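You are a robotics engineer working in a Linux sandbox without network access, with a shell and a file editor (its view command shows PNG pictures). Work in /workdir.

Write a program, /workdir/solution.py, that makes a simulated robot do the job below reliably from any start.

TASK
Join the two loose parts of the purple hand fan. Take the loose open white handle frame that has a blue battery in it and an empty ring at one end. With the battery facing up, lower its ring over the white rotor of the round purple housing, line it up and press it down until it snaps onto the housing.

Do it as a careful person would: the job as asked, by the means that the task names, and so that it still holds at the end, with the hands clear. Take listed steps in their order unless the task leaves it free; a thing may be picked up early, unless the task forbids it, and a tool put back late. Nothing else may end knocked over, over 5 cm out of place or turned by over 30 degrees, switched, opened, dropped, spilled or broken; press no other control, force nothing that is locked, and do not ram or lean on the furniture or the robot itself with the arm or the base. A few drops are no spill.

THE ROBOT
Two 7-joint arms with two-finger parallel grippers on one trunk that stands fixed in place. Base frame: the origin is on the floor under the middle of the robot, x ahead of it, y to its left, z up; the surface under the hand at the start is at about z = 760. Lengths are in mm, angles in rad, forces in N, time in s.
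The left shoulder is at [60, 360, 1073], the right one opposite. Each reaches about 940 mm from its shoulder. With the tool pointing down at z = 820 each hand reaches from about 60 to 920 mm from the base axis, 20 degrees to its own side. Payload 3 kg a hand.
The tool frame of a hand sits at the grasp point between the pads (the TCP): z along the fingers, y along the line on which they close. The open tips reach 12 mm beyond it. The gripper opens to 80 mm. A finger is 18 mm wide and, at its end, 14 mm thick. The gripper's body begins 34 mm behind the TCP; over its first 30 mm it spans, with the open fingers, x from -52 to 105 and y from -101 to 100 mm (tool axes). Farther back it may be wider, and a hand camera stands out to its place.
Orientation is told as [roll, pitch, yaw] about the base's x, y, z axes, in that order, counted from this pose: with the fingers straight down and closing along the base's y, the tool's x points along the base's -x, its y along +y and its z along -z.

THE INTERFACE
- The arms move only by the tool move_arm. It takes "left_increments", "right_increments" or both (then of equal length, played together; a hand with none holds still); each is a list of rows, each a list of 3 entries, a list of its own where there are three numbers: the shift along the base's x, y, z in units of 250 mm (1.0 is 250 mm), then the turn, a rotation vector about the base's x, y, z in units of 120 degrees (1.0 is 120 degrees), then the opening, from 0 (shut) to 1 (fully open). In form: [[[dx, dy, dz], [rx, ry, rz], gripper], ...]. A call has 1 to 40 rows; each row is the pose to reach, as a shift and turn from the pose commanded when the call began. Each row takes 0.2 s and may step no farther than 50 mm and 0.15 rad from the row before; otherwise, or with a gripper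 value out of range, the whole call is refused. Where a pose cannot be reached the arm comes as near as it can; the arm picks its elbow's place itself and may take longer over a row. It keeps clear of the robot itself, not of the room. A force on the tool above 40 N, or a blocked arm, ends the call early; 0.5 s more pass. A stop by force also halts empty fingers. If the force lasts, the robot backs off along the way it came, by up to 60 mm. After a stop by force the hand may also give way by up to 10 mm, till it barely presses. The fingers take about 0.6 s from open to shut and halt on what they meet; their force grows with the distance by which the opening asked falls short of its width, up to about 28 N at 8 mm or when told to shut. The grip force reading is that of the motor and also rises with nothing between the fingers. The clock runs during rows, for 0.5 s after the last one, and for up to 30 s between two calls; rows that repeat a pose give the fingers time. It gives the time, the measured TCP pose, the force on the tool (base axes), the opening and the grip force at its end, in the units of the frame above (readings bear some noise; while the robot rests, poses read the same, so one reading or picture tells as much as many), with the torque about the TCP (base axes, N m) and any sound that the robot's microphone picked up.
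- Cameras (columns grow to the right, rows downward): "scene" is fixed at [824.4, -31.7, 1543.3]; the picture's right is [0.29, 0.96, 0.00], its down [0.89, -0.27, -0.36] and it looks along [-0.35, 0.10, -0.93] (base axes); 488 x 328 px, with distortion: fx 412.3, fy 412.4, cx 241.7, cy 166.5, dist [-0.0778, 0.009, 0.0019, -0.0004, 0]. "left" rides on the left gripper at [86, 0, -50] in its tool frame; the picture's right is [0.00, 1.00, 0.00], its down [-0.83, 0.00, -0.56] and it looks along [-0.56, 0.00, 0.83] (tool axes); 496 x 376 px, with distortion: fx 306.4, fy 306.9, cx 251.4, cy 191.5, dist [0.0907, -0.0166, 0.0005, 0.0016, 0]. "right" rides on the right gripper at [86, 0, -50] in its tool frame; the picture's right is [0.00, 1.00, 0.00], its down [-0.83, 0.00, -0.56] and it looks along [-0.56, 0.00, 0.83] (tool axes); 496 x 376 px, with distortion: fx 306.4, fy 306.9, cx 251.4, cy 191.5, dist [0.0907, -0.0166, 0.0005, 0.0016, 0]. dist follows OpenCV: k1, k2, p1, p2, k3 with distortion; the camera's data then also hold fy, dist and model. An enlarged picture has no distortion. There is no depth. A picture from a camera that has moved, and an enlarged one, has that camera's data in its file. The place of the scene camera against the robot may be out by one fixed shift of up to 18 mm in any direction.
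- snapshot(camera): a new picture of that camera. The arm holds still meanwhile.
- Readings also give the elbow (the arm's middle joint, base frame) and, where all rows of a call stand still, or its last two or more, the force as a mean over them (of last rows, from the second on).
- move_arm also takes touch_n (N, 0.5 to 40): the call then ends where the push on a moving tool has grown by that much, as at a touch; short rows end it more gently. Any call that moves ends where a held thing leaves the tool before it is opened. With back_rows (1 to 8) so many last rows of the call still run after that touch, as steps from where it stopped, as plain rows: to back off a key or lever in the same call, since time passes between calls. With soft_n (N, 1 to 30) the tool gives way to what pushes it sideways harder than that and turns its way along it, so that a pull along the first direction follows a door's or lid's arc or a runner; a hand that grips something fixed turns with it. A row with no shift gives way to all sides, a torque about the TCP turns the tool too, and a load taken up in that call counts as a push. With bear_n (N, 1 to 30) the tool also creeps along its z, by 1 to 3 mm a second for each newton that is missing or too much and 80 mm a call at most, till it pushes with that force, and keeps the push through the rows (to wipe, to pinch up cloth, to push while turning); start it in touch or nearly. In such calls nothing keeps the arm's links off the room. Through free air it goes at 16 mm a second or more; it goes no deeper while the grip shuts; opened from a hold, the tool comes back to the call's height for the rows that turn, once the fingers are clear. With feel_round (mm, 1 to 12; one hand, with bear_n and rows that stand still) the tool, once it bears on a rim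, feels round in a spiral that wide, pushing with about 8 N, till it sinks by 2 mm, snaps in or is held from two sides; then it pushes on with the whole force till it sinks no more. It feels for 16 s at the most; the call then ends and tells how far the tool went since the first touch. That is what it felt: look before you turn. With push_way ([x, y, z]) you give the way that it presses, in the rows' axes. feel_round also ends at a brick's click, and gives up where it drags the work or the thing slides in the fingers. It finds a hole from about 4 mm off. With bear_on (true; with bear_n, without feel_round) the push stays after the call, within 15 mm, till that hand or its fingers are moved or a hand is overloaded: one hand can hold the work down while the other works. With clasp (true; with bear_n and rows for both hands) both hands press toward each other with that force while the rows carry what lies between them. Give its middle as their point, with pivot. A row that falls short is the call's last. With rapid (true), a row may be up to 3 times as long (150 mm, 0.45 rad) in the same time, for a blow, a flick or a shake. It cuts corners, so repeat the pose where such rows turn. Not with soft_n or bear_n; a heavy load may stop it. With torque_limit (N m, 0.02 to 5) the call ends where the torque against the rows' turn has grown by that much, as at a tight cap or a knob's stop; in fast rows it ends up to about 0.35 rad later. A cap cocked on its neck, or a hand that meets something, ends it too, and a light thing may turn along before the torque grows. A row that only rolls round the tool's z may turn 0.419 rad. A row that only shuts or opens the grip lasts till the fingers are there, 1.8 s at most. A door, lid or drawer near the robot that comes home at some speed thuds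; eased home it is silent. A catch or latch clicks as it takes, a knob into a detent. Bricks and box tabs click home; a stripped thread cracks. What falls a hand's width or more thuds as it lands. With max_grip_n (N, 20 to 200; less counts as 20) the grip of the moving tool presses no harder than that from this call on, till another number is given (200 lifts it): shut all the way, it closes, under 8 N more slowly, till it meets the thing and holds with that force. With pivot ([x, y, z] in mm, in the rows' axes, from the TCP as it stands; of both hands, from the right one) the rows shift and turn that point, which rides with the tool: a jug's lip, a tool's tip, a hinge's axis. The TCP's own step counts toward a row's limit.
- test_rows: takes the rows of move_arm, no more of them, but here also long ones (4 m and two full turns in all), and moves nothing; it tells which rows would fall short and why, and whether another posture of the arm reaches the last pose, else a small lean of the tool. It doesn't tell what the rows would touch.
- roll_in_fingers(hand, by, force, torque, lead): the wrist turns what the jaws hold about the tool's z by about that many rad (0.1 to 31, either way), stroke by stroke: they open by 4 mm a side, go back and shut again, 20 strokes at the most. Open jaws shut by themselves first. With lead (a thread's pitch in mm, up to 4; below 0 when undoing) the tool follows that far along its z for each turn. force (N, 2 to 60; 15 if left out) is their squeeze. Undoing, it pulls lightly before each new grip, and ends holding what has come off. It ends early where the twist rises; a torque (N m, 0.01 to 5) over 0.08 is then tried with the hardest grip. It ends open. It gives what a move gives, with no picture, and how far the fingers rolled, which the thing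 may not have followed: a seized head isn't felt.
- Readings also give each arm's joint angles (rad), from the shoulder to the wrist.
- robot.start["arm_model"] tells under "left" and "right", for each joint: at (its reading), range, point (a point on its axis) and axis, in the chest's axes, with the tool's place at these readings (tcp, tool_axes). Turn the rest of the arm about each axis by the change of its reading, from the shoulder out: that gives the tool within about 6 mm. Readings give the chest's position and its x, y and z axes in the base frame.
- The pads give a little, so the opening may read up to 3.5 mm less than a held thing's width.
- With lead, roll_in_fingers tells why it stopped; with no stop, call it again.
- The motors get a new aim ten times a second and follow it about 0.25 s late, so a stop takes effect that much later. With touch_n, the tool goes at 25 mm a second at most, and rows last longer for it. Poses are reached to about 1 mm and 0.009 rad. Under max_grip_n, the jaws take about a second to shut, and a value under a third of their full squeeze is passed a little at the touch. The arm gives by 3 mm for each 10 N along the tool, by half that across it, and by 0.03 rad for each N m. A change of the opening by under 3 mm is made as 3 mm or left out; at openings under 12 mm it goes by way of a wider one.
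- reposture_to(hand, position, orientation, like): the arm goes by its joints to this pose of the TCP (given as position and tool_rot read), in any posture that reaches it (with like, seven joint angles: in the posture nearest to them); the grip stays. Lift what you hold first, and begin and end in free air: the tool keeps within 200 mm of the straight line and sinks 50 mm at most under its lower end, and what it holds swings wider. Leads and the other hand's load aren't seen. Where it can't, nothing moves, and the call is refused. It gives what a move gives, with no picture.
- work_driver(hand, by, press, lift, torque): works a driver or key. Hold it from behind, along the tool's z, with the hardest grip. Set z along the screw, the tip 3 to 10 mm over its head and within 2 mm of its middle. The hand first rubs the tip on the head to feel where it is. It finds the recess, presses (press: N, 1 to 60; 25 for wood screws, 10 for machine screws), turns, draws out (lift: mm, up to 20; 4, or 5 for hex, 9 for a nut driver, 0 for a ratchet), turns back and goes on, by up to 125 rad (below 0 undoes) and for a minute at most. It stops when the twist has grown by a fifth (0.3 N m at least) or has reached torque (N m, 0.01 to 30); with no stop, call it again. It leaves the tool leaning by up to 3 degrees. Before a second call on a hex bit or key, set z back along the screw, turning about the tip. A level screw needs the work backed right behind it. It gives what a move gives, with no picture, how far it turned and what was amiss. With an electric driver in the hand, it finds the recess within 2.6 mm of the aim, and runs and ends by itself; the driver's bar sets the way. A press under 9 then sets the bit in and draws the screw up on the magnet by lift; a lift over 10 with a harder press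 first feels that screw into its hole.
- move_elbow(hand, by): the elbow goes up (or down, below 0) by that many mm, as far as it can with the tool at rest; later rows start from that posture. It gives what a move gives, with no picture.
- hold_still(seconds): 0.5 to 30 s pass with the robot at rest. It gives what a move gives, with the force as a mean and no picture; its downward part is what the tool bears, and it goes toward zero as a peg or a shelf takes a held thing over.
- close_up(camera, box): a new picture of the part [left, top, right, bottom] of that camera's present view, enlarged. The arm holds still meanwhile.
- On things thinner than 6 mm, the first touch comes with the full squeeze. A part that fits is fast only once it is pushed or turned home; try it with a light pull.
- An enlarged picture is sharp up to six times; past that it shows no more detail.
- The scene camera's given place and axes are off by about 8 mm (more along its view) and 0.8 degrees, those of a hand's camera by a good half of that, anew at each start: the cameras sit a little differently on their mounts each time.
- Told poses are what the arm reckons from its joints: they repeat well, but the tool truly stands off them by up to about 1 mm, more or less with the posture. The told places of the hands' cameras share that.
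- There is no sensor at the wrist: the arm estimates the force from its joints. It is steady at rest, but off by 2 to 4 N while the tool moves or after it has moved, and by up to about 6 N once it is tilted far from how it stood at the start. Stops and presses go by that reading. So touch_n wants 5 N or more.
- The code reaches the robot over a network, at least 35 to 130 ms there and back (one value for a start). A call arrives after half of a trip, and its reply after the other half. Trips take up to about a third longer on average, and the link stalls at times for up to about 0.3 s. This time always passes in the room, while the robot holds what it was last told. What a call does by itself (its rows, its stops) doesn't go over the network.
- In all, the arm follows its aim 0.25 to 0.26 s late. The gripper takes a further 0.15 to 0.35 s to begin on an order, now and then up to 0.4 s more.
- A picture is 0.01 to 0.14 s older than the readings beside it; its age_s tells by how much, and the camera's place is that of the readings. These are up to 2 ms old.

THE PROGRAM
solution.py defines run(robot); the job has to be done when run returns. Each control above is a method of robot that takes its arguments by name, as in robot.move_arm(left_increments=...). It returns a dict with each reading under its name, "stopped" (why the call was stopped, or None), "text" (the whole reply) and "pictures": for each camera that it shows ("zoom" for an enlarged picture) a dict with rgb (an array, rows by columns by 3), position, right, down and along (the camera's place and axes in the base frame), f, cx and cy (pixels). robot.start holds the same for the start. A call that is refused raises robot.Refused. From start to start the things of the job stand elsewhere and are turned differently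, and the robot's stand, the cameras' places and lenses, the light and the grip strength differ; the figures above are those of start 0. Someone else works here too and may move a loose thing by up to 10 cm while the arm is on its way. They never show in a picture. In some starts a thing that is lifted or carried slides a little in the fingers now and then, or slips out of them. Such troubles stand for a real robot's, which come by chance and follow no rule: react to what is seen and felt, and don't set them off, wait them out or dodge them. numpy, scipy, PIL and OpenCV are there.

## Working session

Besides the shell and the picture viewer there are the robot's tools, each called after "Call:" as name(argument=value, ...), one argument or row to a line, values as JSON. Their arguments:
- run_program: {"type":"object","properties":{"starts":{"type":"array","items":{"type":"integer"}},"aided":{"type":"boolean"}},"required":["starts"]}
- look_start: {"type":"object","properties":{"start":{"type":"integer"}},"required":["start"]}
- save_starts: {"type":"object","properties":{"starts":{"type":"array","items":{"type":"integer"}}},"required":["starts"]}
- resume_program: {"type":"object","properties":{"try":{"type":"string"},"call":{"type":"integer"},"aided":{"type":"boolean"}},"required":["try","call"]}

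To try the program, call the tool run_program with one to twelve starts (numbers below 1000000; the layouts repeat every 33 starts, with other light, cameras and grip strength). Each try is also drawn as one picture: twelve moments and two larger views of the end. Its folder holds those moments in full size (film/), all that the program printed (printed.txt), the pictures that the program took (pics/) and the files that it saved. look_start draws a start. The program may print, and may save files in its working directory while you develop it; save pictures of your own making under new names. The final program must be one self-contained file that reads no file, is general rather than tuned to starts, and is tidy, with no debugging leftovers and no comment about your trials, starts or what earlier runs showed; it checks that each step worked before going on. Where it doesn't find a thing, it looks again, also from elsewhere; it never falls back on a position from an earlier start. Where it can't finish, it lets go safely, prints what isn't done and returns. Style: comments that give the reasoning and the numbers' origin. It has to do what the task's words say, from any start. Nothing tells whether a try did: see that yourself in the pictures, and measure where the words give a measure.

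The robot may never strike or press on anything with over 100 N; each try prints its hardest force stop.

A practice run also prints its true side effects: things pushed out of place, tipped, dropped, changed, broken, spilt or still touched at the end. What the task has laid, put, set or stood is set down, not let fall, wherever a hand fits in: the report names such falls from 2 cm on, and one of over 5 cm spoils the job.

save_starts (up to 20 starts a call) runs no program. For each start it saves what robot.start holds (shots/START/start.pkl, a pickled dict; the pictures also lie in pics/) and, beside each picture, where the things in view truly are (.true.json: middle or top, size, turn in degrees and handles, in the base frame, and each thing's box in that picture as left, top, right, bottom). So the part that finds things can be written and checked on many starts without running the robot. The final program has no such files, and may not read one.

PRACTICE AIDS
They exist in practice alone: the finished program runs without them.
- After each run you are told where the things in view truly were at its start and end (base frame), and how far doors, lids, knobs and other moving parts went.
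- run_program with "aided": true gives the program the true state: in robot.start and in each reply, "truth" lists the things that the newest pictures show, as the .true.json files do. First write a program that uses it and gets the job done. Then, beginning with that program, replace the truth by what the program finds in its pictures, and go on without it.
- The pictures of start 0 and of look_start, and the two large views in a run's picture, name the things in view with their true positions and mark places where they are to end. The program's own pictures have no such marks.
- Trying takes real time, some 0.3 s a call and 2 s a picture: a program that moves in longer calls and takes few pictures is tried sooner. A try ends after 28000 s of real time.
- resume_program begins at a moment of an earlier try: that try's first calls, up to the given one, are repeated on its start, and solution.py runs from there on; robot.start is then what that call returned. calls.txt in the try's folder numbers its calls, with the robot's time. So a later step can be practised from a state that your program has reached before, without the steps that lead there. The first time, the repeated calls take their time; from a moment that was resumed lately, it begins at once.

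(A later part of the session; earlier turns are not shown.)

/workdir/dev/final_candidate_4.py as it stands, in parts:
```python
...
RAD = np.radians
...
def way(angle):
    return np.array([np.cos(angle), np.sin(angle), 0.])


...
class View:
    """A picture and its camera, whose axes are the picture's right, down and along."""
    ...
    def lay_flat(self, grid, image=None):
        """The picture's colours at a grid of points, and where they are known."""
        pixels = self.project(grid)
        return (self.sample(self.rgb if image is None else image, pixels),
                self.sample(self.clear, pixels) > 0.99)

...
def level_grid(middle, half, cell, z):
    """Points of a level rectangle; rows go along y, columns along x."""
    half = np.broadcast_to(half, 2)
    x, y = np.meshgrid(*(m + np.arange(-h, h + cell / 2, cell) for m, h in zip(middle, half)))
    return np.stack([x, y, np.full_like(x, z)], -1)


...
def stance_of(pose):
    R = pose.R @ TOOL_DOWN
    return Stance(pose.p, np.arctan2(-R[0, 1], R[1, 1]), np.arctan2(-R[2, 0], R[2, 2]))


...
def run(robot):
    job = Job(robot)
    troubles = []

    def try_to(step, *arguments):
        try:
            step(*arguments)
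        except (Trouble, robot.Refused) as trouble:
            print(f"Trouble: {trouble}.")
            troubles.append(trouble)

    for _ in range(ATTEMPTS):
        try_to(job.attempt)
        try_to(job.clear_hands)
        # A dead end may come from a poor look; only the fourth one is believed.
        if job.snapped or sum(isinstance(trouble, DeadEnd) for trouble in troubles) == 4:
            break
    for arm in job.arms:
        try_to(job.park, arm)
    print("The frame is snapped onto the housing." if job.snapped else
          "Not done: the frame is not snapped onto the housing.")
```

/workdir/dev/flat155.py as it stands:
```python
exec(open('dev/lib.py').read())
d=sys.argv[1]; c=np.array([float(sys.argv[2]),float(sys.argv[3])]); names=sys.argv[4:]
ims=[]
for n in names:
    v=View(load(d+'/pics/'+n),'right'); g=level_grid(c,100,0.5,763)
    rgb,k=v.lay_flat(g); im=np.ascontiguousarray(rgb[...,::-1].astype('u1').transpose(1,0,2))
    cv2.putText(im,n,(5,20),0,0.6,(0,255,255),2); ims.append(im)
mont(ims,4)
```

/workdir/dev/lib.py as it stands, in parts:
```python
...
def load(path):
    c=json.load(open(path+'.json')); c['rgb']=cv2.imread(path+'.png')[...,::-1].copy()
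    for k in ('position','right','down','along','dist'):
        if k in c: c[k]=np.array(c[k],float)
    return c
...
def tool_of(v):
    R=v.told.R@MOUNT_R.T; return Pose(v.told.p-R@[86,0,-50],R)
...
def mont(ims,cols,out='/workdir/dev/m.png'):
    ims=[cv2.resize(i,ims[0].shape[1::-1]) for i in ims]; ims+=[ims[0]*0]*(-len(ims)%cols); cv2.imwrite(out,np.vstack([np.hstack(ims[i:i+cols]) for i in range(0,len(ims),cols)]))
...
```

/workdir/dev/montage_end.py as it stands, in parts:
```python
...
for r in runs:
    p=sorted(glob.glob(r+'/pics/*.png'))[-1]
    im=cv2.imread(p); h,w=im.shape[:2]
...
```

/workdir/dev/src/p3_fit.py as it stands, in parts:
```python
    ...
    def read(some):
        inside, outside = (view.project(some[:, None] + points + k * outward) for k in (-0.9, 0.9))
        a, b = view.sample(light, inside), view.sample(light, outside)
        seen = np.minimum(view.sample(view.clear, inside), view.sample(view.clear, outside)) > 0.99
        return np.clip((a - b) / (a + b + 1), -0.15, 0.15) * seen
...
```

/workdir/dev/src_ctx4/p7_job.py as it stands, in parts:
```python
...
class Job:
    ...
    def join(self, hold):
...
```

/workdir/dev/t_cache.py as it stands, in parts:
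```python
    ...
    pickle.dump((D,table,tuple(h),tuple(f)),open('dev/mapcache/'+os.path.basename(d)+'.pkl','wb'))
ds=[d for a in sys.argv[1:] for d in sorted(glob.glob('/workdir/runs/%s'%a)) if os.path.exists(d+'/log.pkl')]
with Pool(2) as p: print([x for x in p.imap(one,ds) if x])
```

```bash
cd /workdir; cat dev/src/p3_fit.py; cat runs/066_start236/calls.txt | cut -c1-150
```

```text
# ------------------------------------------------------------------- fitting outlines closely
# Both parts have narrow, level top faces that are lighter than what lies beside them. An edge
# model has rows (point, outward), where outward leads from such a face across its edge.

def arc_edge(r, z, outward, *spans):
    """Arcs given in degrees from the part's x axis, on both of its sides."""
    angles = RAD(np.concatenate([np.arange(a, b, 3.) for a, b in spans]))
    angles = np.r_[angles, -angles]
    return np.stack([circle(r, z, angles), circle(outward, 0, angles)], 1)


def side_edge(xs, y, z, outward):
    """Lines along the part's x axis, on both of its sides."""
    return np.array([[[x, side * y, z], [0, side * outward, 0]] for x in xs for side in (1, -1)], float)


RIM_EDGES = np.concatenate([arc_edge(RIM_IN, RIM_Z, -1, (44, 180)), arc_edge(RIM_OUT, RIM_Z, 1, (44, 180))])
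NOTCH_EDGES = np.array([[r * way(side * NOTCH_HALF) + RIM_Z * UP, way(side * (NOTCH_HALF - np.pi / 2))]
                        for r in np.linspace(RIM_IN + 0.6, RIM_OUT - 0.4, 6) for side in (1, -1)])
RING_EDGES = np.concatenate([arc_edge(RING_IN, RING_Z, -1, (22, 180)),
                             arc_edge(RING_STEP, RING_Z, 1, (18, 34), (80, 122), (152, 176)),
                             arc_edge(RING_OUT, RING_Z, 1, (44, 54), (129, 143))])
WALL_XS = np.r_[28:42:3, 52:95:3]              # clips widen the walls between these stretches
FRAME_EDGES = np.concatenate([arc_edge(RING_IN, RING_Z, -1, (22, 180)), side_edge(WALL_XS, WALL_OUT, WALL_Z, 1),
                              side_edge(WALL_XS, WALL_IN, WALL_Z, -1)])
LEDGE_EDGES = arc_edge(RING_OUT, LEDGE_Z, 1, (60, 180))

Fit = namedtuple("Fit", "pose share count")   # share of the count of visible points that fit


def nudge(pose, step, pivot):
    """The pose shifted by step[:3] and turned by step[3:] about pivot, all in its own axes."""
    R = Rotation.from_rotvec(step[3:6]).as_matrix()
    return chain(pose, Pose(step[:3] + pivot - R @ pivot, R))


def lightness(view, sigma):
    """Red plus blue: high on white and on purple, low on the green mat."""
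    return cv2.GaussianBlur(view.rgb[..., 0] + view.rgb[..., 2], (0, 0), sigma) + 20


def pixels_per_mm(view, point):
    return view.focal[0] / view.depth(point)


def edge_contrast(view, light, places, points, outward):
    """With the points set at each of the places: how much lighter it is just inside than outside."""
    def read(some):
        inside, outside = (view.project(some[:, None] + points + k * outward) for k in (-0.9, 0.9))
        a, b = view.sample(light, inside), view.sample(light, outside)
        seen = np.minimum(view.sample(view.clear, inside), view.sample(view.clear, outside)) > 0.99
        return np.clip((a - b) / (a + b + 1), -0.15, 0.15) * seen
    return np.concatenate([read(places[k:k + 200]) for k in range(0, len(places), 200)])     # to spare memory


def search_pose(view, edges, pose, spans):
    """The best of all shifts (up to spans[:3]) and turns (spans[3:]) about the top face."""
    edges = edges[::max(1, len(edges) // 90) | 1]
    pivot = edges[0, 0] * UP
    light = lightness(view, 0.4 * pixels_per_mm(view, place(pose, pivot)) + 0.3)
    strides = (1.0, 1.0, 2.0, RAD(3), RAD(3), RAD(1))
    ticks = [np.linspace(-s, s, 2 * int(np.ceil(s / d)) + 1) for s, d in zip(spans, strides)]
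    shifts = block(*ticks[:3]) @ pose.R.T
    best = (-np.inf, pose)
    for angles in block(*ticks[3:]):
        turned = nudge(pose, np.r_[0, 0, 0, angles], pivot)
        contrast = edge_contrast(view, light, shifts, place(turned, edges[:, 0]), edges[:, 1] @ turned.R.T)
        score = contrast.sum(1) - np.abs(angles).sum() / 5
        if score.max() > best[0]:
            best = (score.max(), Pose(turned.p + shifts[score.argmax()], turned.R))
    return best[1]


def find_edges(view, light, pose, edges, reach):
    """Per model point: its pixel, the edge's normal, how far off the real edge is, and if found."""
    points, outward = place(pose, edges[:, 0]), edges[:, 1] @ pose.R.T
    pixels = view.project(points)
    tangent = view.project(points + 0.1 * np.cross(pose.R[:, 2], outward)) - pixels
    tangent /= np.linalg.norm(tangent, axis=1, keepdims=True) + 1e-9
    normal = tangent[:, ::-1] * [-1, 1]               # seen from above, this points outward
    offsets = np.linspace(-reach - 1, reach + 1, 8 * int(reach + 1) + 1)
    spacing = offsets[1] - offsets[0]
    line = pixels[:, None] + offsets[:, None] * normal[:, None]
    profile = sum(view.sample(light, line + k * tangent[:, None]) for k in (-1, 0, 1))
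    drop = -ndimage.gaussian_filter1d(profile, 0.4 / spacing, 1, order=1) / spacing
    drop /= profile.max(1, keepdims=True) + 1
    is_peak = (drop[:, 1:-1] >= drop[:, :-2]) & (drop[:, 1:-1] > drop[:, 2:])
    k = np.argmax(is_peak * drop[:, 1:-1] * np.exp(-(offsets[1:-1] / reach) ** 2), 1) + 1
    rows = np.arange(len(k))
    before, at, after = drop[rows, k - 1], drop[rows, k], drop[rows, k + 1]
    offset = offsets[k] + spacing * np.clip((before - after) / (2 * (before - 2 * at + after) - 1e-9), -1, 1)
    return pixels, normal, offset, is_peak[rows, k - 1] & (at > 0.012)


def fit_pose(view, edges, pose, spread, expected=None):
    """Robust least squares on the edges; spread is how far the pose may be from the expected."""
    pivot = edges[0, 0] * UP
    expected = expected or pose
    scale = pixels_per_mm(view, place(pose, pivot))
    light = lightness(view, max(0.6, 0.15 * scale))
    points, outward = place(pose, edges[:, 0]), edges[:, 1] @ pose.R.T
    edges = edges[view.sees(points - outward) & view.sees(points + 1.5 * outward)]
    if len(edges) < 30:
        return Fit(pose, 0., len(edges))
    off = chain(inverse(expected), pose)
    # The seventh unknown: by how many pixels light faces look wider than they are.
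    step = np.r_[place(off, pivot) - pivot, Rotation.from_matrix(off.R).as_rotvec(), 0]
    stiffness = np.diag(1 / np.square([*spread, 0.4]))
    for reach in (1.2, 1.0, 0.7, 0.5, 0.4, 0.4):
        reach = max(reach * scale, 1.5)
        pose = nudge(expected, step, pivot)
        pixels, normal, offset, found = find_edges(view, light, pose, edges, reach)
        slopes = np.array([np.sum((view.project(place(nudge(expected, step + 1e-4 * d, pivot), edges[:, 0]))
                                   - pixels) * normal, 1) / 1e-4 + d[6] for d in np.eye(7)]).T
        offset -= step[6]
        change = np.zeros(7)
        for _ in range(4):
            miss = offset - slopes @ change
            # Neighbouring points err alike, so each counts as if it were 0.6 mm uncertain.
            weight = found / (1 + (2.5 * miss / reach) ** 2) / (0.6 * scale) ** 2
            change = np.linalg.solve(slopes.T * weight @ slopes + stiffness,
                                     slopes.T * weight @ offset - stiffness @ step)
        step = step + change
    fitting = found & (np.abs(offset - slopes @ change) < max(0.25 * scale, 0.7))
    return Fit(nudge(expected, step, pivot), fitting.mean(), len(edges))


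def past_rotor(view, housing, edges):
    """The edges that the rotor does not hide from this camera."""
    eye = place(inverse(housing), view.camera.p)
    points = edges[:, 0]
    free = np.ones(len(edges), bool)
    # Toward its top the blades are narrow and mostly leave the view free.
    for z, radius in np.linspace((RIM_Z, ROTOR_R + 2), (ROTOR_Z, ROTOR_R - 5), 5):
        crossing = points + (eye - points) * ((z - points[:, 2]) / (eye[2] - points[:, 2]))[:, None]
        free &= np.hypot(crossing[:, 0], crossing[:, 1]) > radius
    return edges[free]


def search_notch(view, guess, shift):
    """From straight above: the place and turn at which the rim fits, and the sill in its notch."""
    light = lightness(view, 0.4 * pixels_per_mm(view, guess.p) + 0.3)
    angles = RAD(np.arange(0, 360, 4))
    across = np.arange(-shift - 2, shift + 2.5)
    places = guess.p + block(across, across, np.arange(-shift, shift + 1, 2))
    outer, inner, sill = (edge_contrast(view, light, places, circle(r, z, angles), circle(out, 0, angles))
                          for r, z, out in ((RIM_OUT, RIM_Z, 1), (RIM_IN, RIM_Z, -1), (RIM_OUT, SILL_Z, 1)))
    rim = outer + inner / 2
    width = int(2 * NOTCH_HALF / angles[1]) | 1
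    score = rim.sum(1, keepdims=True) + width * ndimage.uniform_filter1d(sill - rim, width, 1, mode="wrap")
    at, k = np.unravel_index(score.argmax(), score.shape)
    return Pose(places[at], turn("z", angles[k]))


def fit_housing(view, guess, shift, from_above=False):
    """The standing housing, up to shift from the guess; None if it is not there.

    The notch shows well only from straight above; seen from elsewhere, the guess keeps its turn.
    """
    if from_above:
        pose = search_notch(view, guess, shift)
    else:
        pose = search_pose(view, past_rotor(view, guess, RIM_EDGES), guess, (shift + 2, shift + 2, shift, 0, 0, 0))
    edges, spread = past_rotor(view, pose, RIM_EDGES), (shift, shift, shift, 0.003, 0.003, 0.05)
    pose = fit_pose(view, edges, pose, spread, Pose(guess.p, pose.R)).pose
    if from_above:
        pose = search_pose(view, NOTCH_EDGES, pose, (0, 0, 0, 0, 0, RAD(8)))
        edges = np.concatenate([edges, NOTCH_EDGES])
    fit = fit_pose(view, edges, pose, spread, Pose(guess.p, pose.R))
    return fit if fit.share > 0.62 and fit.count > 45 else None


def fit_frame(view, guess, shift, tilt, edges=None):
    """The frame, up to shift and tilt from the guess; None if it is not there."""
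    if edges is None:
        # The ledge round the ring is its outline, except where its side faces the camera.
        sight = unit(place(inverse(guess), view.camera.p))
        edges = np.concatenate([FRAME_EDGES, LEDGE_EDGES[LEDGE_EDGES[:, 1] @ sight < 0.2]])
    pose = search_pose(view, edges, guess, (shift + 2, shift + 2, shift, 0, tilt, RAD(3)))
    fit = fit_pose(view, edges, pose, (shift, shift, shift, 0.003 + tilt / 2, 0.003 + tilt, 0.05), guess)
    return fit if fit.share > 0.5 and fit.count > 80 else None


def fit_held_frame(view, guess):
    """The ring in front of the camera. The jaws let it slide and tip, but not roll or swing."""
    spread = (5, 3, 5, 0.01, 0.1, 0.01)
    fit = fit_pose(view, RING_EDGES, guess, spread)
    for spans in ((4, 3, 4, 0, RAD(3), 0), (12, 1, 24, 0, RAD(21), 0)):
        if fit.share < 0.75:
            other = fit_pose(view, RING_EDGES, search_pose(view, RING_EDGES, guess, spans), spread)
            fit = max(fit, other, key=lambda f: f.share * f.count)
    return fit if fit.share > 0.45 and fit.count > 55 else None      # the rotor may hide half of it


class Mounts:
    """How the hand cameras truly sit and how high the table is, from all sightings so far.

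    A part that stands still must come out at one place from every side. That is linear in the
    cameras' small shifts and turns, the table's height and the places of the parts.
    """

    def __init__(self):
        self.offsets = {"left": np.zeros(6), "right": np.zeros(6)}
        self.table = TABLE_Z
        self.sightings = []

    def true_camera(self, view):
        return nudge(view.told, self.offsets[view.side], np.zeros(3))

    def correct(self, view):
        view.camera = self.true_camera(view)
        return view

    def knows(self, side):
        return any(seen[0][0] == side for seen in self.sightings)

    def margin(self, side):
        """How far off a part may seem in this hand's pictures: three times the told error at first."""
        return 7 if self.knows(side) else 15

    def learn(self, views, poses, height):
        """Take in one part's poses as fitted in several views; height is that of its top face."""
        self.sightings.append([(view.side, view.told, place(inverse(view.camera), pose.p + height * UP), height)
                               for view, pose in zip(views, poses)])
        n = 13 + 2 * len(self.sightings)
        # Told errors of a hand camera: about 4.5 mm, more along its view, and 0.45 degrees.
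        errors = [3.5, 3.5, 5.5, 0.005, 0.005, 0.005]
        rows = [np.eye(13, n) / np.r_[errors, errors, 1.][:, None]]
        values = [np.zeros(13)]
        for k, seen in enumerate(self.sightings):
            for side, told, point, top in seen:
                row = np.zeros((3, n))
                at = 6 * (side == "right")
                row[:, at:at + 6] = np.hstack([-np.eye(3), np.cross(np.eye(3), point)])
                row[:, [13 + 2 * k, 14 + 2 * k, 12]] = told.R.T
                # Distance comes from apparent size and is less sure than direction.
                distance = np.linalg.norm(point)
                ray = np.outer(point, point) / distance ** 2
                weight = (np.eye(3) - ray) / 0.4 + ray / (0.3 + 0.004 * distance)
                rows.append(weight @ row)
                values.append(weight @ (point + (told.p - (TABLE_Z + top) * UP) @ told.R))
        rows, values = np.vstack(rows), np.concatenate(values)
        solution = np.linalg.lstsq(rows, values, rcond=None)[0]
        if np.abs(rows @ solution - values)[-3 * len(views):].max() > 5:
            self.sightings.pop()
            raise Trouble("a part moved between two pictures")
        self.offsets = {"left": solution[:6], "right": solution[6:12]}
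        self.table = TABLE_Z + solution[12]
        yaws = np.array([heading(chain(chain(self.true_camera(view), inverse(view.camera)), pose))
                         for view, pose in zip(views, poses)])
        return Pose(np.r_[solution[-2:], self.table], turn("z", np.angle(np.exp(1j * yaws).sum())))
1 4.6 s move_arm
2 7.0 s move_arm
3 7.1 s snapshot
4 8.3 s move_arm
5 8.3 s snapshot
6 9.7 s move_arm
7 9.8 s snapshot
8 12.4 s move_arm
9 12.4 s close_up
10 19.9 s move_arm
11 20.0 s close_up
12 27.3 s move_arm
13 28.3 s move_arm
14 28.4 s snapshot
15 29.6 s move_arm
16 29.6 s snapshot
17 30.8 s move_arm
18 30.9 s snapshot
19 54.7 s move_arm
20 56.6 s move_arm
21 61.3 s move_arm
22 63.6 s move_arm
23 63.7 s snapshot
24 67.3 s move_arm
25 67.4 s snapshot
26 78.3 s move_arm
27 79.3 s move_arm
28 81.1 s move_arm
29 83.1 s move_arm
30 86.3 s move_arm
31 88.3 s move_arm
32 90.2 s move_arm
33 92.0 s move_arm
34 97.0 s move_arm
35 101.0 s move_arm
36 105.5 s move_arm
37 107.3 s move_arm
38 107.4 s snapshot
39 109.3 s move_arm
40 110.3 s move_arm
41 112.1 s move_arm
42 113.9 s move_arm
43 119.5 s move_arm
44 124.0 s move_arm
45 124.1 s snapshot
46 125.4 s move_arm
47 127.2 s move_arm
48 128.2 s move_arm
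49 129.1 s move_arm
50 130.9 s move_arm
51 131.0 s snapshot
52 132.4 s move_arm
53 136.2 s move_arm
54 136.2 s snapshot
55 138.9 s move_arm
56 140.7 s move_arm
57 142.4 s move_arm
58 142.5 s snapshot
59 144.7 s move_arm
60 146.1 s move_arm
61 149.8 s move_arm
62 151.4 s move_arm
63 152.9 s move_arm
64 153.0 s snapshot
65 156.6 s move_arm
```

View /workdir/runs/066_start236/film.png

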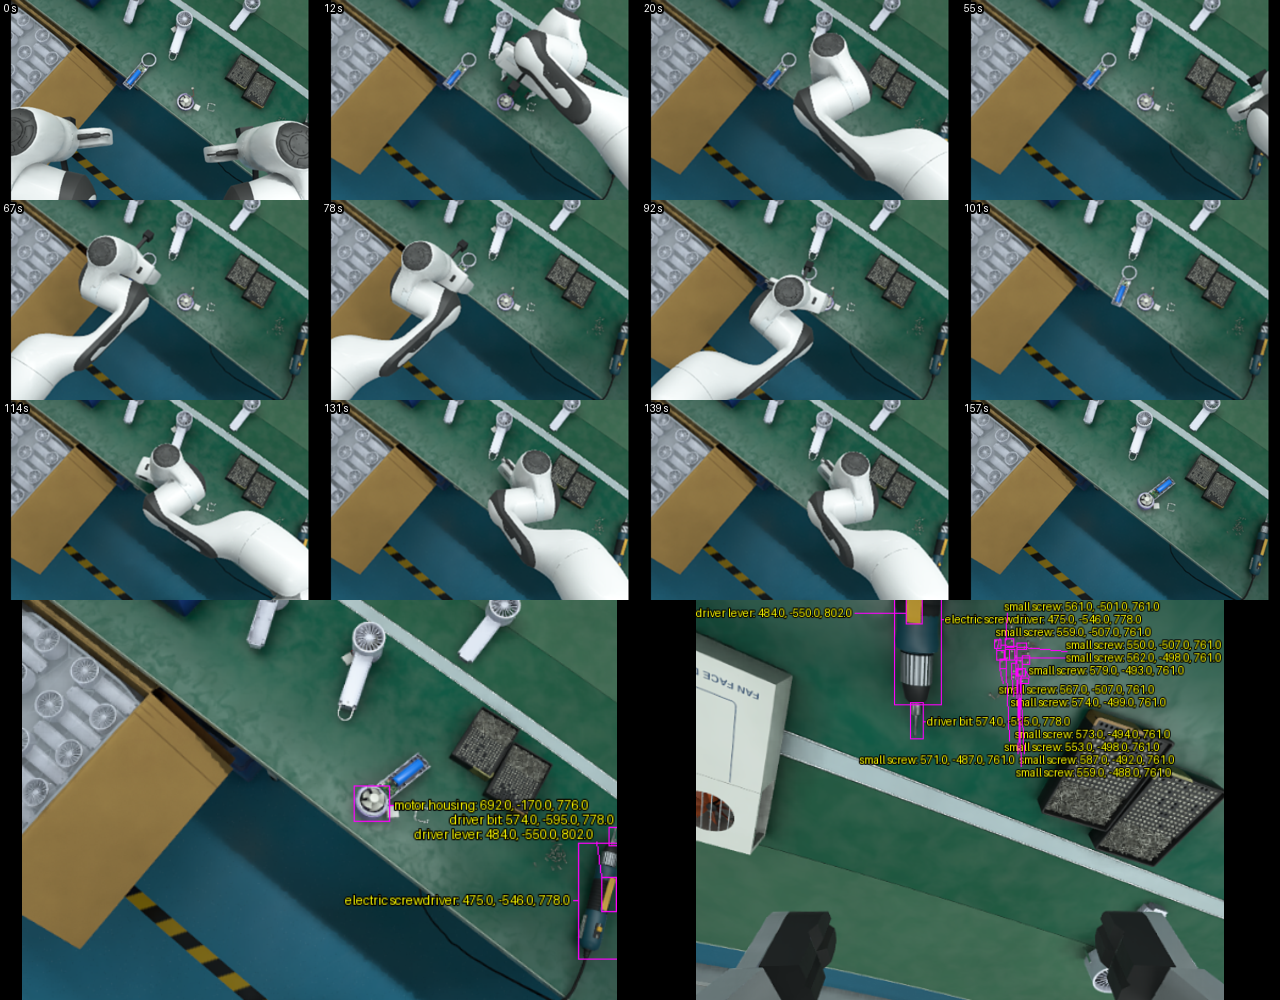

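View /workdir/runs/066_start237/film.png

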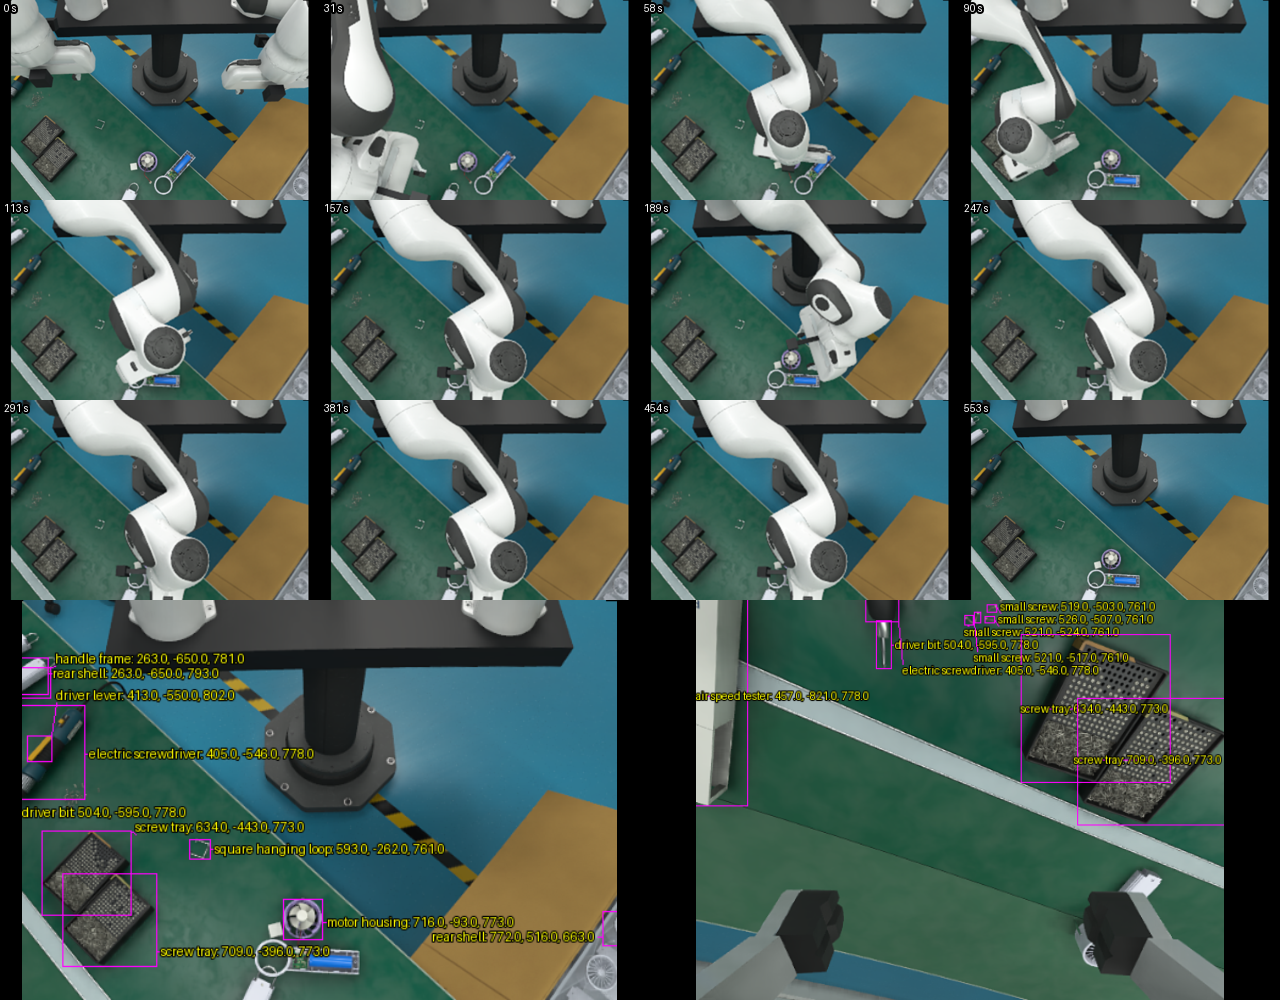

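```bash
cd /workdir && ls runs/066_start237/pics | grep png | head -50 | tr '\n' ' '; sed -n 25,75p runs/066_start237/calls.txt | tr '\n' ';'; echo; ls runs/066_start236/pics | grep png | tr '\n' ' '; python dev/flat155.py runs/066_start236 690 -180 003_right 011_zoom 014_right 038_right 045_right 051_right 054_right 058_right 064_right 2>&1 | tail -2
```

```text
000_left.png 000_right.png 000_scene.png 004_right.png 006_right.png 008_right.png 011_zoom.png 014_zoom.png 017_right.png 019_right.png 021_right.png 024_right.png 034_zoom.png 037_zoom.png 040_right.png 057_right.png 059_right.png 061_right.png 063_zoom.png 066_zoom.png 068_right.png 070_right.png 073_right.png 076_right.png 079_right.png 081_right.png 084_right.png 086_zoom.png 088_zoom.png 091_right.png 094_right.png 096_right.png 098_right.png 101_zoom.png 103_zoom.png 106_right.png 109_right.png 111_right.png 113_right.png 116_zoom.png 118_zoom.png 121_right.png 124_right.png 126_right.png 128_right.png 130_zoom.png 133_zoom.png 135_right.png 139_right.png 141_right.png 25 58.2 s move_arm;26 61.3 s move_arm;27 61.4 s close_up;28 66.2 s move_arm;29 66.3 s close_up;30 71.3 s move_arm;31 71.4 s snapshot;32 73.5 s move_arm;33 74.5 s move_arm;34 76.3 s move_arm;35 78.2 s move_arm;36 82.8 s move_arm;37 89.5 s move_arm;38 91.1 s move_arm;39 93.1 s move_arm;40 95.1 s move_arm;41 96.9 s move_arm;42 98.7 s move_arm;43 102.7 s move_arm;44 102.8 s snapshot;45 104.1 s move_arm;46 104.2 s snapshot;47 105.4 s move_arm;48 105.5 s snapshot;49 108.0 s move_arm;50 108.0 s close_up;51 112.9 s move_arm;52 113.0 s close_up;53 116.9 s move_arm;54 117.0 s snapshot;55 118.4 s move_arm;56 118.5 s snapshot;57 119.7 s move_arm;58 119.8 s snapshot;59 133.3 s move_arm;60 133.4 s snapshot;61 135.5 s move_arm;62 137.8 s move_arm;63 137.9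 s snapshot;64 139.3 s move_arm;65 139.4 s snapshot;66 140.7 s move_arm;67 140.8 s snapshot;68 143.2 s move_arm;69 143.3 s close_up;70 148.0 s move_arm;71 148.1 s close_up;72 156.6 s move_arm;73 156.7 s snapshot;74 158.7 s move_arm;75 160.7 s move_arm;
000_left.png 000_right.png 000_scene.png 004_right.png 006_right.png 008_right.png 011_zoom.png 014_zoom.png 018_right.png 020_right.png 022_right.png 029_left.png 032_left.png 050_right.png 059_right.png 066_right.png 069_right.png 074_right.png 081_right.png   File "<string>", line 5, in load
FileNotFoundError: [Errno 2] No such file or directory: 'runs/066_start236/pics/003_right.json'
```

```bash
cd /workdir && python dev/flat155.py runs/066_start236 690 -180 004_right 014_zoom 050_right 059_right 066_right 069_right 074_right 081_right && cp dev/m.png dev/m2.png; python - <<'E'
exec(open('dev/lib.py').read())
d='runs/066_start237/pics/'
ims=[]
for n in '034_zoom 037_zoom 040_right 063_zoom 066_zoom 076_right 086_zoom 088_zoom 091_right'.split():
    im=cv2.imread(d+n+'.png'); im=cv2.resize(im,(440,334)); cv2.putText(im,n,(5,20),0,0.6,(0,255,255),2); ims.append(im)
mont(ims,3)
E
```

```text
(no output)
```

View /workdir/dev/m2.png

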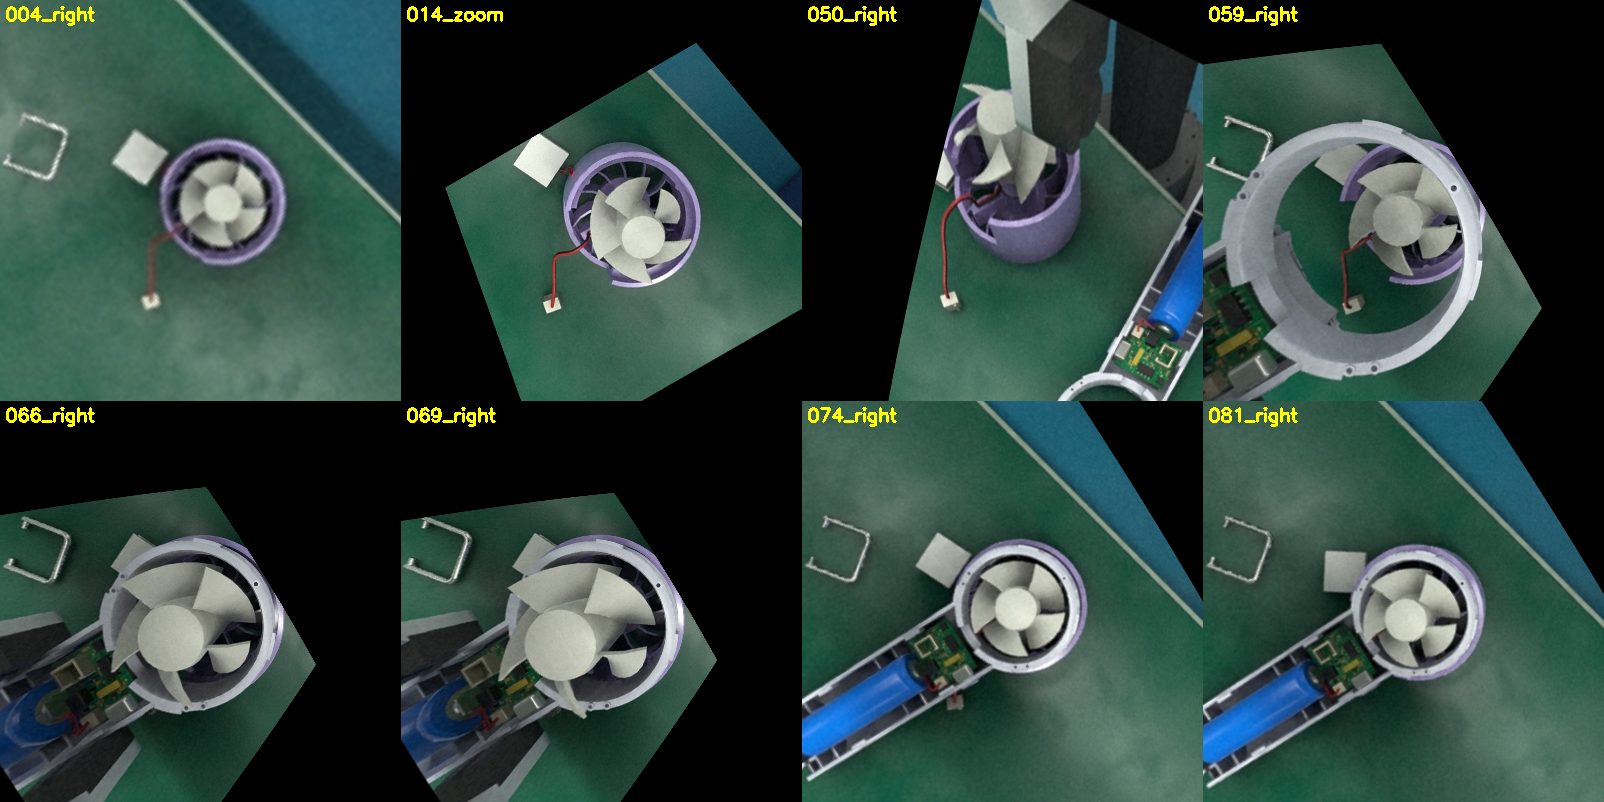

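View /workdir/dev/m.png

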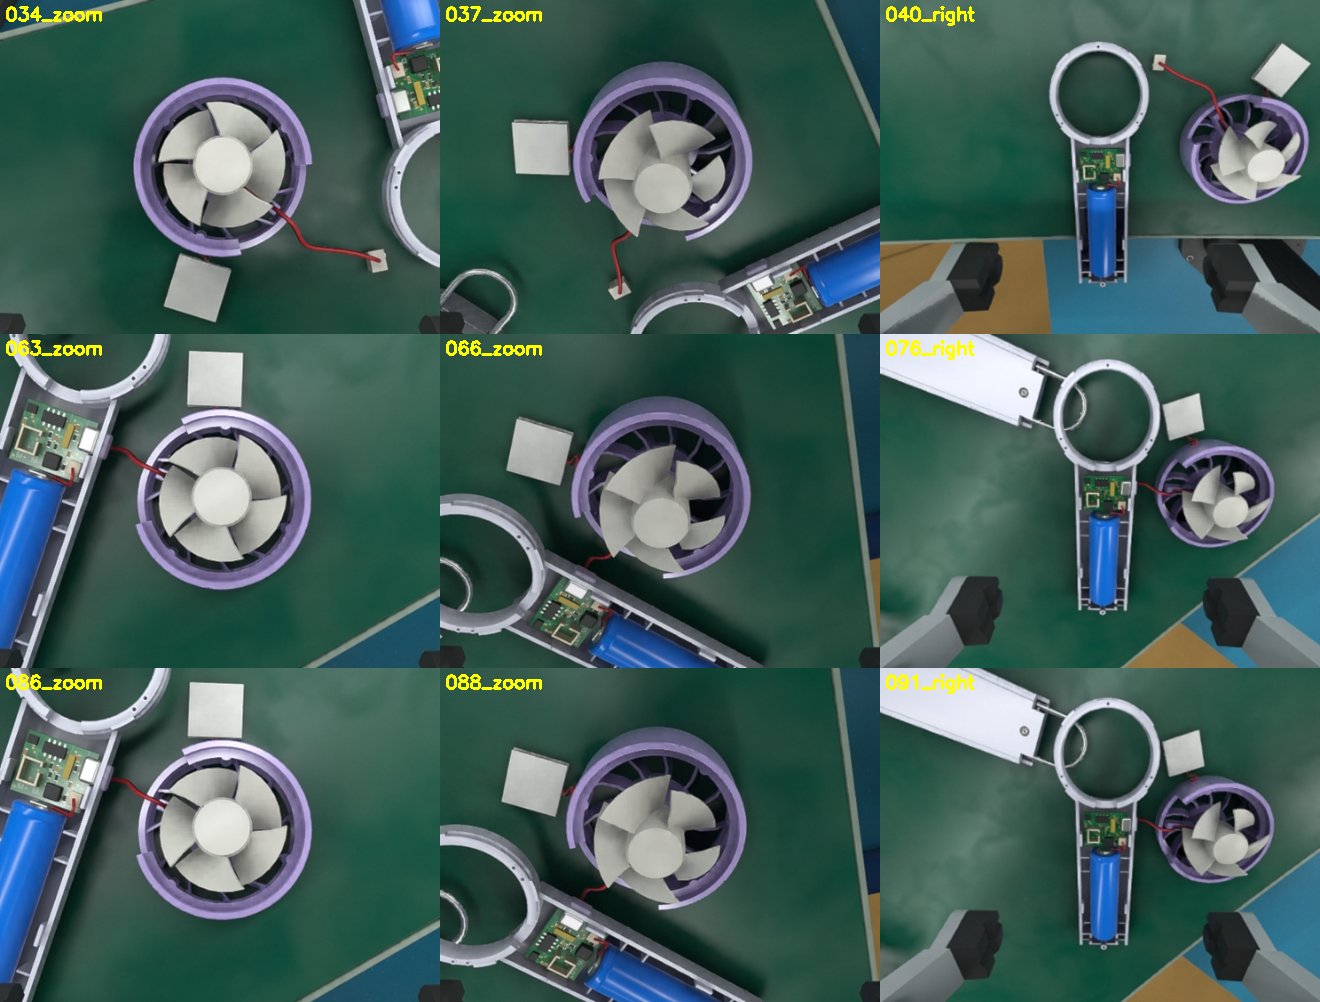

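```bash
cd /workdir && cat dev/x_probe.py; cat > solution.py <<'E'
def run(robot):
    s = robot.start
    print(s["text"][:900])
    r = robot.hold_still(seconds=1)
    print("after 1 s", r["right_finger_gap"], r["right_grasp_force"])
    r = robot.move_arm(right_increments=[[[0,0,0],[0,0,0],0]]*5)
    print("after shut", r["right_finger_gap"], r["right_grasp_force"])
E
```

```text
def run(robot):
    for cam in ("right", "scene"):
        r = robot.snapshot(camera=cam)
        for t in r.get("truth") or []:
            if t["name"] in ("motor plug", "motor housing", "motor lead"):
                print(cam, t["name"], t["centre"], t.get("yaw"), t.get("tilt"))
    print(robot.start["right_position"], robot.start["right_finger_gap"], robot.start["right_ft_force"])
```

Call:
resume_program(
  try="066_start237",
  call=36,
)

```text
start 237: the program ran to its end; ended at 86 s after 2 calls; force stops 0; side effects: none; picture: runs/067_start237/film.png
truly, at the start (base frame, mm): motor housing middle [723.0, -104.0, 773.0], turned 73.0 degrees; square hanging loop middle [593.0, -262.0, 761.0], turned 159.0 degrees; battery cell middle [733.0, 3.0, 772.0], turned -135.0 degrees; screw tray middle [634.0, -443.0, 773.0], turned -129.0 degrees; screw tray middle [709.0, -396.0, 773.0], turned -131.0 degrees; handle frame middle [757.0, -22.0, 771.0], turned -135.0 degrees; small screw middle [517.0, -492.0, 761.0], turned -94.0 degrees; small screw middle [509.0, -493.0, 761.0], turned -67.0 degrees; fan rotor middle [723.0, -104.0, 793.0], turned to 0.0 degrees (shut 0.0, open 360.0); small screw middle [519.0, -503.0, 761.0], turned 91.0 degrees; small screw middle [510.0, -504.0, 761.0], turned 81.0 degrees; fan button middle [755.0, -44.0,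 768.0], slid to -0.0 (shut 0.0, open 1.0); small screw middle [526.0, -507.0, 761.0], turned -124.0 degrees; cooling plate middle [734.0, -148.0, 762.0], turned 7.0 degrees; small screw middle [521.0, -517.0, 761.0], turned 141.0 degrees; small screw middle [521.0, -524.0, 761.0], turned -149.0 degrees
truly, at the end (base frame, mm): motor housing middle [716.0, -93.0, 773.0], turned 82.0 degrees; battery cell middle [781.0, -52.0, 774.0], turned 176.0 degrees; handle frame middle [778.0, -87.0, 776.0], turned 176.0 degrees; fan button middle [760.0, -100.0, 775.0], slid to -0.0 (shut 0.0, open 1.0); motor lead middle [758.0, -98.0, 772.0]; fan rotor middle [716.0, -93.0, 793.0], turned to -82.2 degrees (shut 0.0, open 360.0); motor plug middle [782.0, -95.0, 763.0], turned 39.0 degrees; cooling plate lead middle [726.0, -123.0, 766.0]; cooling plate middle [730.0, -136.0, 762.0], turned 13.0 degrees; round hanging loop middle [800.0, -147.0, 769.0], turned -115.0 degrees; handle screw middle [813.0, -154.0, 782.0], turned -115.0 degrees; handle frame middle [879.0, -185.0, 781.0], turned -115.0 degrees; rear shell middle [879.0, -185.0, 793.0], turned -115.0 degrees; cooling plate middle [913.0, -170.0, 762.0], turned -153.0 degrees; hand fan middle [927.0, -207.0, 776.0], turned -115.0 degrees; square hanging loop middle [593.0, -262.0, 761.0], turned 159.0 degrees
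truly, parts that move: fan rotor turns from 0 (shut) to 360 (open) degrees: 0 at the start, -82.2 to 0 on the way, -82.2 at the end; fan button slides from 0 (shut) to 1 (open) mm: -0 at the start, -0 to -0 on the way, -0 at the end; driver lever turns from 0 (shut) to 7 (open) degrees: -0 at the start, -0 to -0 on the way, -0 at the end; fan rotor turns from 0 (shut) to 360 (open) degrees: 0 at the start, 0 to 0 on the way, 0 at the end; fan rotor turns from 0 (shut) to 360 (open) degrees: -0 at the start, -0 to -0 on the way, -0 at the end; fan rotor turns from 0 (shut) to 360 (open) degrees: 0 at the start, 0 to 0 on the way, 0 at the end; fan rotor turns from 0 (shut) to 360 (open) degrees: -0 at the start, -82.2 to -0 on the way, -82.2 at the end
time: 82.8
left_position: [576.8, 547.9, 1030.1]
left_tool_rot: [-0.003, -0.002, 0.351]
left_ft_force: [0.4, -0.3, 0.4]
left_moment: [0.09, 0.04, -0.18]
left_finger_gap: 79.9
left_grasp_force: 0.0
left_joint angles: [-0.145, 0.049, -0.206, 2.119, 0.017, 0.972, -0.01]
left_elbow: [153.1, 391.0, 1385.1]
right_position: [764.7, -69.2, 827.2]
right_tool_rot: [0.002, 0.0, 0.78]
right_ft_force: [0.5, 1.3, -0.2]
right_moment: [-0.04, -0.06, 0.1]
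right_finger_gap: 24.3
right_grasp_force: 0.0
right_joint angles: [0.209, 1.011, 0.281, 1.164, -0.279, 1.004, -0.267]
right_elbow: [358.0, -273.0, 1173.9]
right joints allow a turn about the tool's z of: [2.618, -3.491]
chest position: [-0.1, -0.3, 1073.0]
chest axes: [[1.0, 0.0, 0.0], [0.0, 1.0, 0.0], [0.0, 0.0, 1.0]]
stopped in row 15 (right hand): the held thing left the tool; the commanded pose is now the measured one
after 1 s 0.0 28.5
after shut 0.0 28.0
```

```bash
cd /workdir && cp dev/final_candidate_4.py solution.py && cat > dev/t_plate.py <<'E'
exec(open('dev/lib.py').read())
from multiprocessing import Pool
def plate(v,c):
    g=level_grid(c,75,0.5,764); rgb,k=v.lay_flat(g)
    w=np.clip((rgb.min(-1)-60)/60,0,1)*k; w=w.astype('f4')
    green=((rgb[...,1]>rgb[...,0]*1.15)&(rgb[...,1]>rgb[...,2]*1.05)).astype('f4')
    best=(-1e9,)
    yy,xx=np.mgrid[-30:31,-30:31]*0.5
    d=np.linalg.norm(g[...,:2]-c[:2],axis=-1)
    for a in np.arange(0,90,1.5):
        u=xx*np.sin(RAD(a))+yy*np.cos(RAD(a)); t=xx*np.cos(RAD(a))-yy*np.sin(RAD(a)); m=np.maximum(abs(u),abs(t))
        inner=(m<9.5).astype('f4'); ring=((m>10.5)&(m<13)).astype('f4')
        s=cv2.filter2D(w-green,-1,inner/inner.sum())+cv2.filter2D(green,-1,ring/ring.sum())
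        s[(d<36)|(d>58)]=-9
        i=np.unravel_index(s.argmax(),s.shape)
        if s[i]>best[0]: best=(s[i],a,g[i][:2])
    return best,rgb
def one(d):
    if 'snapped onto' not in open(d+'/printed.txt').read() or 'Not done' in open(d+'/printed.txt').read(): return None
    ps=[p[:-4] for p in sorted(glob.glob(d+'/pics/*.png'))][-2:]
    try: vs=[View(load(p),p.split('_')[-1]) for p in ps]
    except Exception as e: return None
    out=[]
    for v in vs:
        T=tool_of(v); st=stance_of(T); pt=v.told.p+170*v.told.R[:,2]
        std=abs(st.pitch-RAD(20))<0.02
        c=pt-20*way(st.yaw)*std
        out.append(plate(v,c)[0])
    (s0,a0,p0),(s1,a1,p1)=out
    n=int(d.split('start')[1])
    return (os.path.basename(d),n%33,ps[0].split('_')[-1],(a1-a0+45)%90-45,np.linalg.norm(p1-p0),min(s0,s1))
ds=[d for a in sys.argv[1:] for d in sorted(glob.glob('/workdir/runs/%s'%a)) if os.path.exists(d+'/printed.txt')]
with Pool(3) as p: R=[r for r in p.map(one,ds) if r]
R.sort(key=lambda r:r[1])
print(len(R),'; '.join('%s L%d %s %.0fdeg %.0fmm%s'%(r[0].replace('_start','.'),r[1],r[2][0],r[3],r[4],'?' if r[5]<1.2 else '') for r in R))
E
OMP_NUM_THREADS=1 python dev/t_plate.py '03[2-9]*' '04*' '05[0-3]*' '066*'
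```

```text
Still running in the background as job /tmp/bash_jobs.1000/a8ad3be0a5e9 (pid 15936).
```

```bash
cat /tmp/bash_jobs.1000/a8ad3be0a5e9/stdout /tmp/bash_jobs.1000/a8ad3be0a5e9/stderr; nproc; uptime
```

```text
122 033.99 L0 l 0deg 3mm?; 050.132 L0 l 0deg 2mm; 066.231 L0 l 0deg 1mm; 033.100 L1 r 10deg 1mm; 050.133 L1 r 0deg 1mm; 066.232 L1 r 0deg 1mm; 033.101 L2 r 6deg 0mm; 049.101 L2 r 2deg 1mm; 049.68 L2 r 8deg 1mm; 050.134 L2 r 0deg 1mm; 051.134 L2 r 8deg 1mm; 051.2 L2 r 0deg 2mm; 051.35 L2 r 9deg 2mm; 052.167 L2 r 9deg 1mm; 052.200 L2 r 8deg 1mm; 066.233 L2 r 6deg 1mm; 035.102 L3 r -2deg 1mm; 050.135 L3 r -16deg 3mm; 066.234 L3 r -4deg 2mm; 035.103 L4 r 2deg 1mm; 050.136 L4 r -9deg 4mm; 066.235 L4 r -3deg 1mm; 035.104 L5 r -12deg 5mm; 050.137 L5 r -3deg 2mm; 066.236 L5 r -33deg 6mm; 035.105 L6 r 0deg 1mm; 050.138 L6 r 0deg 1mm; 035.106 L7 l -4deg 8mm; 050.139 L7 l -36deg 85mm; 066.238 L7 l -3deg 2mm; 035.107 L8 r -6deg 1mm; 050.140 L8 r -2deg 1mm; 066.239 L8 r -6deg 3mm; 035.108 L9 r -9deg 2mm?; 036.9 L9 r -6deg 4mm; 050.141 L9 r -10deg 6mm; 066.240 L9 r -3deg 1mm; 039.109 L10 r -4deg 5mm; 052.142 L10 r -3deg 2mm; 066.241 L10 r -6deg 10mm; 039.110 L11 r 0deg 1mm; 052.143 L11 r -4deg 2mm; 032.78 L12 r -2deg 1mm; 039.111 L12 r 0deg 0mm; 052.144 L12 r -3deg 1mm; 032.79 L13 r -2deg 1mm; 035.112 L13 r 3deg 2mm; 040.145 L13 r -2deg 3mm; 049.145 L13 r -4deg 9mm; 050.178 L13 r -45deg 90mm; 053.211 L13 r 0deg 0mm; 032.80 L14 r 2deg 1mm; 035.113 L14 r 2deg 1mm; 040.146 L14 r 9deg 1mm; 049.113 L14 r 0deg 1mm; 050.179 L14 r 0deg 1mm; 032.81 L15 l -4deg 2mm; 039.114 L15 l 0deg 2mm; 052.147 L15 l -3deg 1mm; 032.82 L16 r -2deg 1mm; 039.115 L16 r 0deg 0mm; 052.148 L16 r -9deg 2mm; 032.83 L17 r 0deg 2mm; 036.17 L17 r -6deg 3mm; 037.17 L17 r 0deg 1mm; 038.17 L17 r 0deg 2mm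; 038.50 L17 r 0deg 1mm; 039.116 L17 r -4deg 2mm; 052.149 L17 r 0deg 1mm; 032.84 L18 r 0deg 0mm; 039.117 L18 r 2deg 1mm; 052.150 L18 l -2deg 1mm; 032.85 L19 r 8deg 7mm; 039.118 L19 r -8deg 5mm; 052.151 L19 r -2deg 1mm; 032.86 L20 l -38deg 2mm?; 039.119 L20 l -4deg 3mm; 052.152 L20 l -6deg 4mm; 032.87 L21 r -4deg 2mm; 039.120 L21 r -4deg 2mm; 052.153 L21 r -6deg 1mm; 032.88 L22 r 2deg 2mm; 037.22 L22 r -9deg 3mm; 039.121 L22 r -6deg 4mm; 053.154 L22 r -3deg 4mm; 032.89 L23 r 0deg 2mm; 036.23 L23 r 0deg 0mm; 037.23 L23 r -14deg 28mm?; 037.56 L23 r 0deg 1mm; 038.23 L23 r 0deg 3mm; 038.56 L23 r 0deg 1mm; 039.122 L23 r 0deg 3mm; 053.155 L23 r 0deg 3mm; 066.221 L23 r 0deg 5mm; 033.90 L24 r -9deg 2mm; 040.123 L24 r -12deg 3mm; 053.156 L24 r -9deg 2mm; 033.91 L25 r 0deg 1mm; 035.124 L25 r 3deg 1mm; 040.157 L25 r 2deg 1mm; 053.190 L25 r 0deg 2mm; 035.125 L26 r 2deg 2mm; 040.158 L26 r -2deg 1mm; 053.191 L26 r 2deg 4mm; 033.93 L27 r -4deg 2mm; 040.126 L27 r -2deg 1mm; 053.159 L27 r -3deg 2mm; 033.94 L28 r -4deg 1mm; 040.127 L28 r -9deg 2mm; 053.160 L28 r -10deg 5mm; 033.95 L29 l -8deg 4mm; 040.128 L29 l -3deg 1mm; 053.161 L29 l -4deg 2mm; 033.96 L30 r -3deg 1mm; 040.129 L30 r -3deg 1mm; 053.162 L30 r -4deg 2mm; 035.130 L31 l -4deg 1mm; 040.163 L31 l 0deg 1mm; 053.196 L31 l 0deg 4mm; 033.98 L32 l -10deg 6mm?; 040.131 L32 l 0deg 1mm; 053.164 L32 l 2deg 1mm?
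2
 12:31:34 up 10:01,  0 users,  load average: 1.53, 2.31, 2.05
```

```bash
cd /workdir && cat > dev/x_rel.py <<'E'
def run(robot):
    def probe(tag):
        out=[]
        for cam in ("right","scene"):
            r = robot.snapshot(camera=cam)
            for t in r.get("truth") or []:
                if t["name"] in ("cooling plate", "motor housing") and t["centre"][0]<800:
                    out.append((t["name"][:5], t["centre"], t.get("yaw"), t.get("tilt")))
            if len(out)>=2: break
        print(tag, r["right_position"], r["right_ft_force"], out[:3])
    print(robot.start["right_tool_rot"], robot.start["text"][-260:])
    probe("pressed")
    g = 46/80
    for k in range(4):
        robot.move_arm(right_increments=[[[0,0,(i+1)*0.7/250],[0,0,0],g] for i in range(5)])
        probe("up %d" % k)
    robot.move_arm(right_increments=[[[0,0,(i+1)*20/250],[0,0,0],g] for i in range(5)])
    probe("end")
E
cp dev/x_rel.py solution.py
```

```text
(no output)
```

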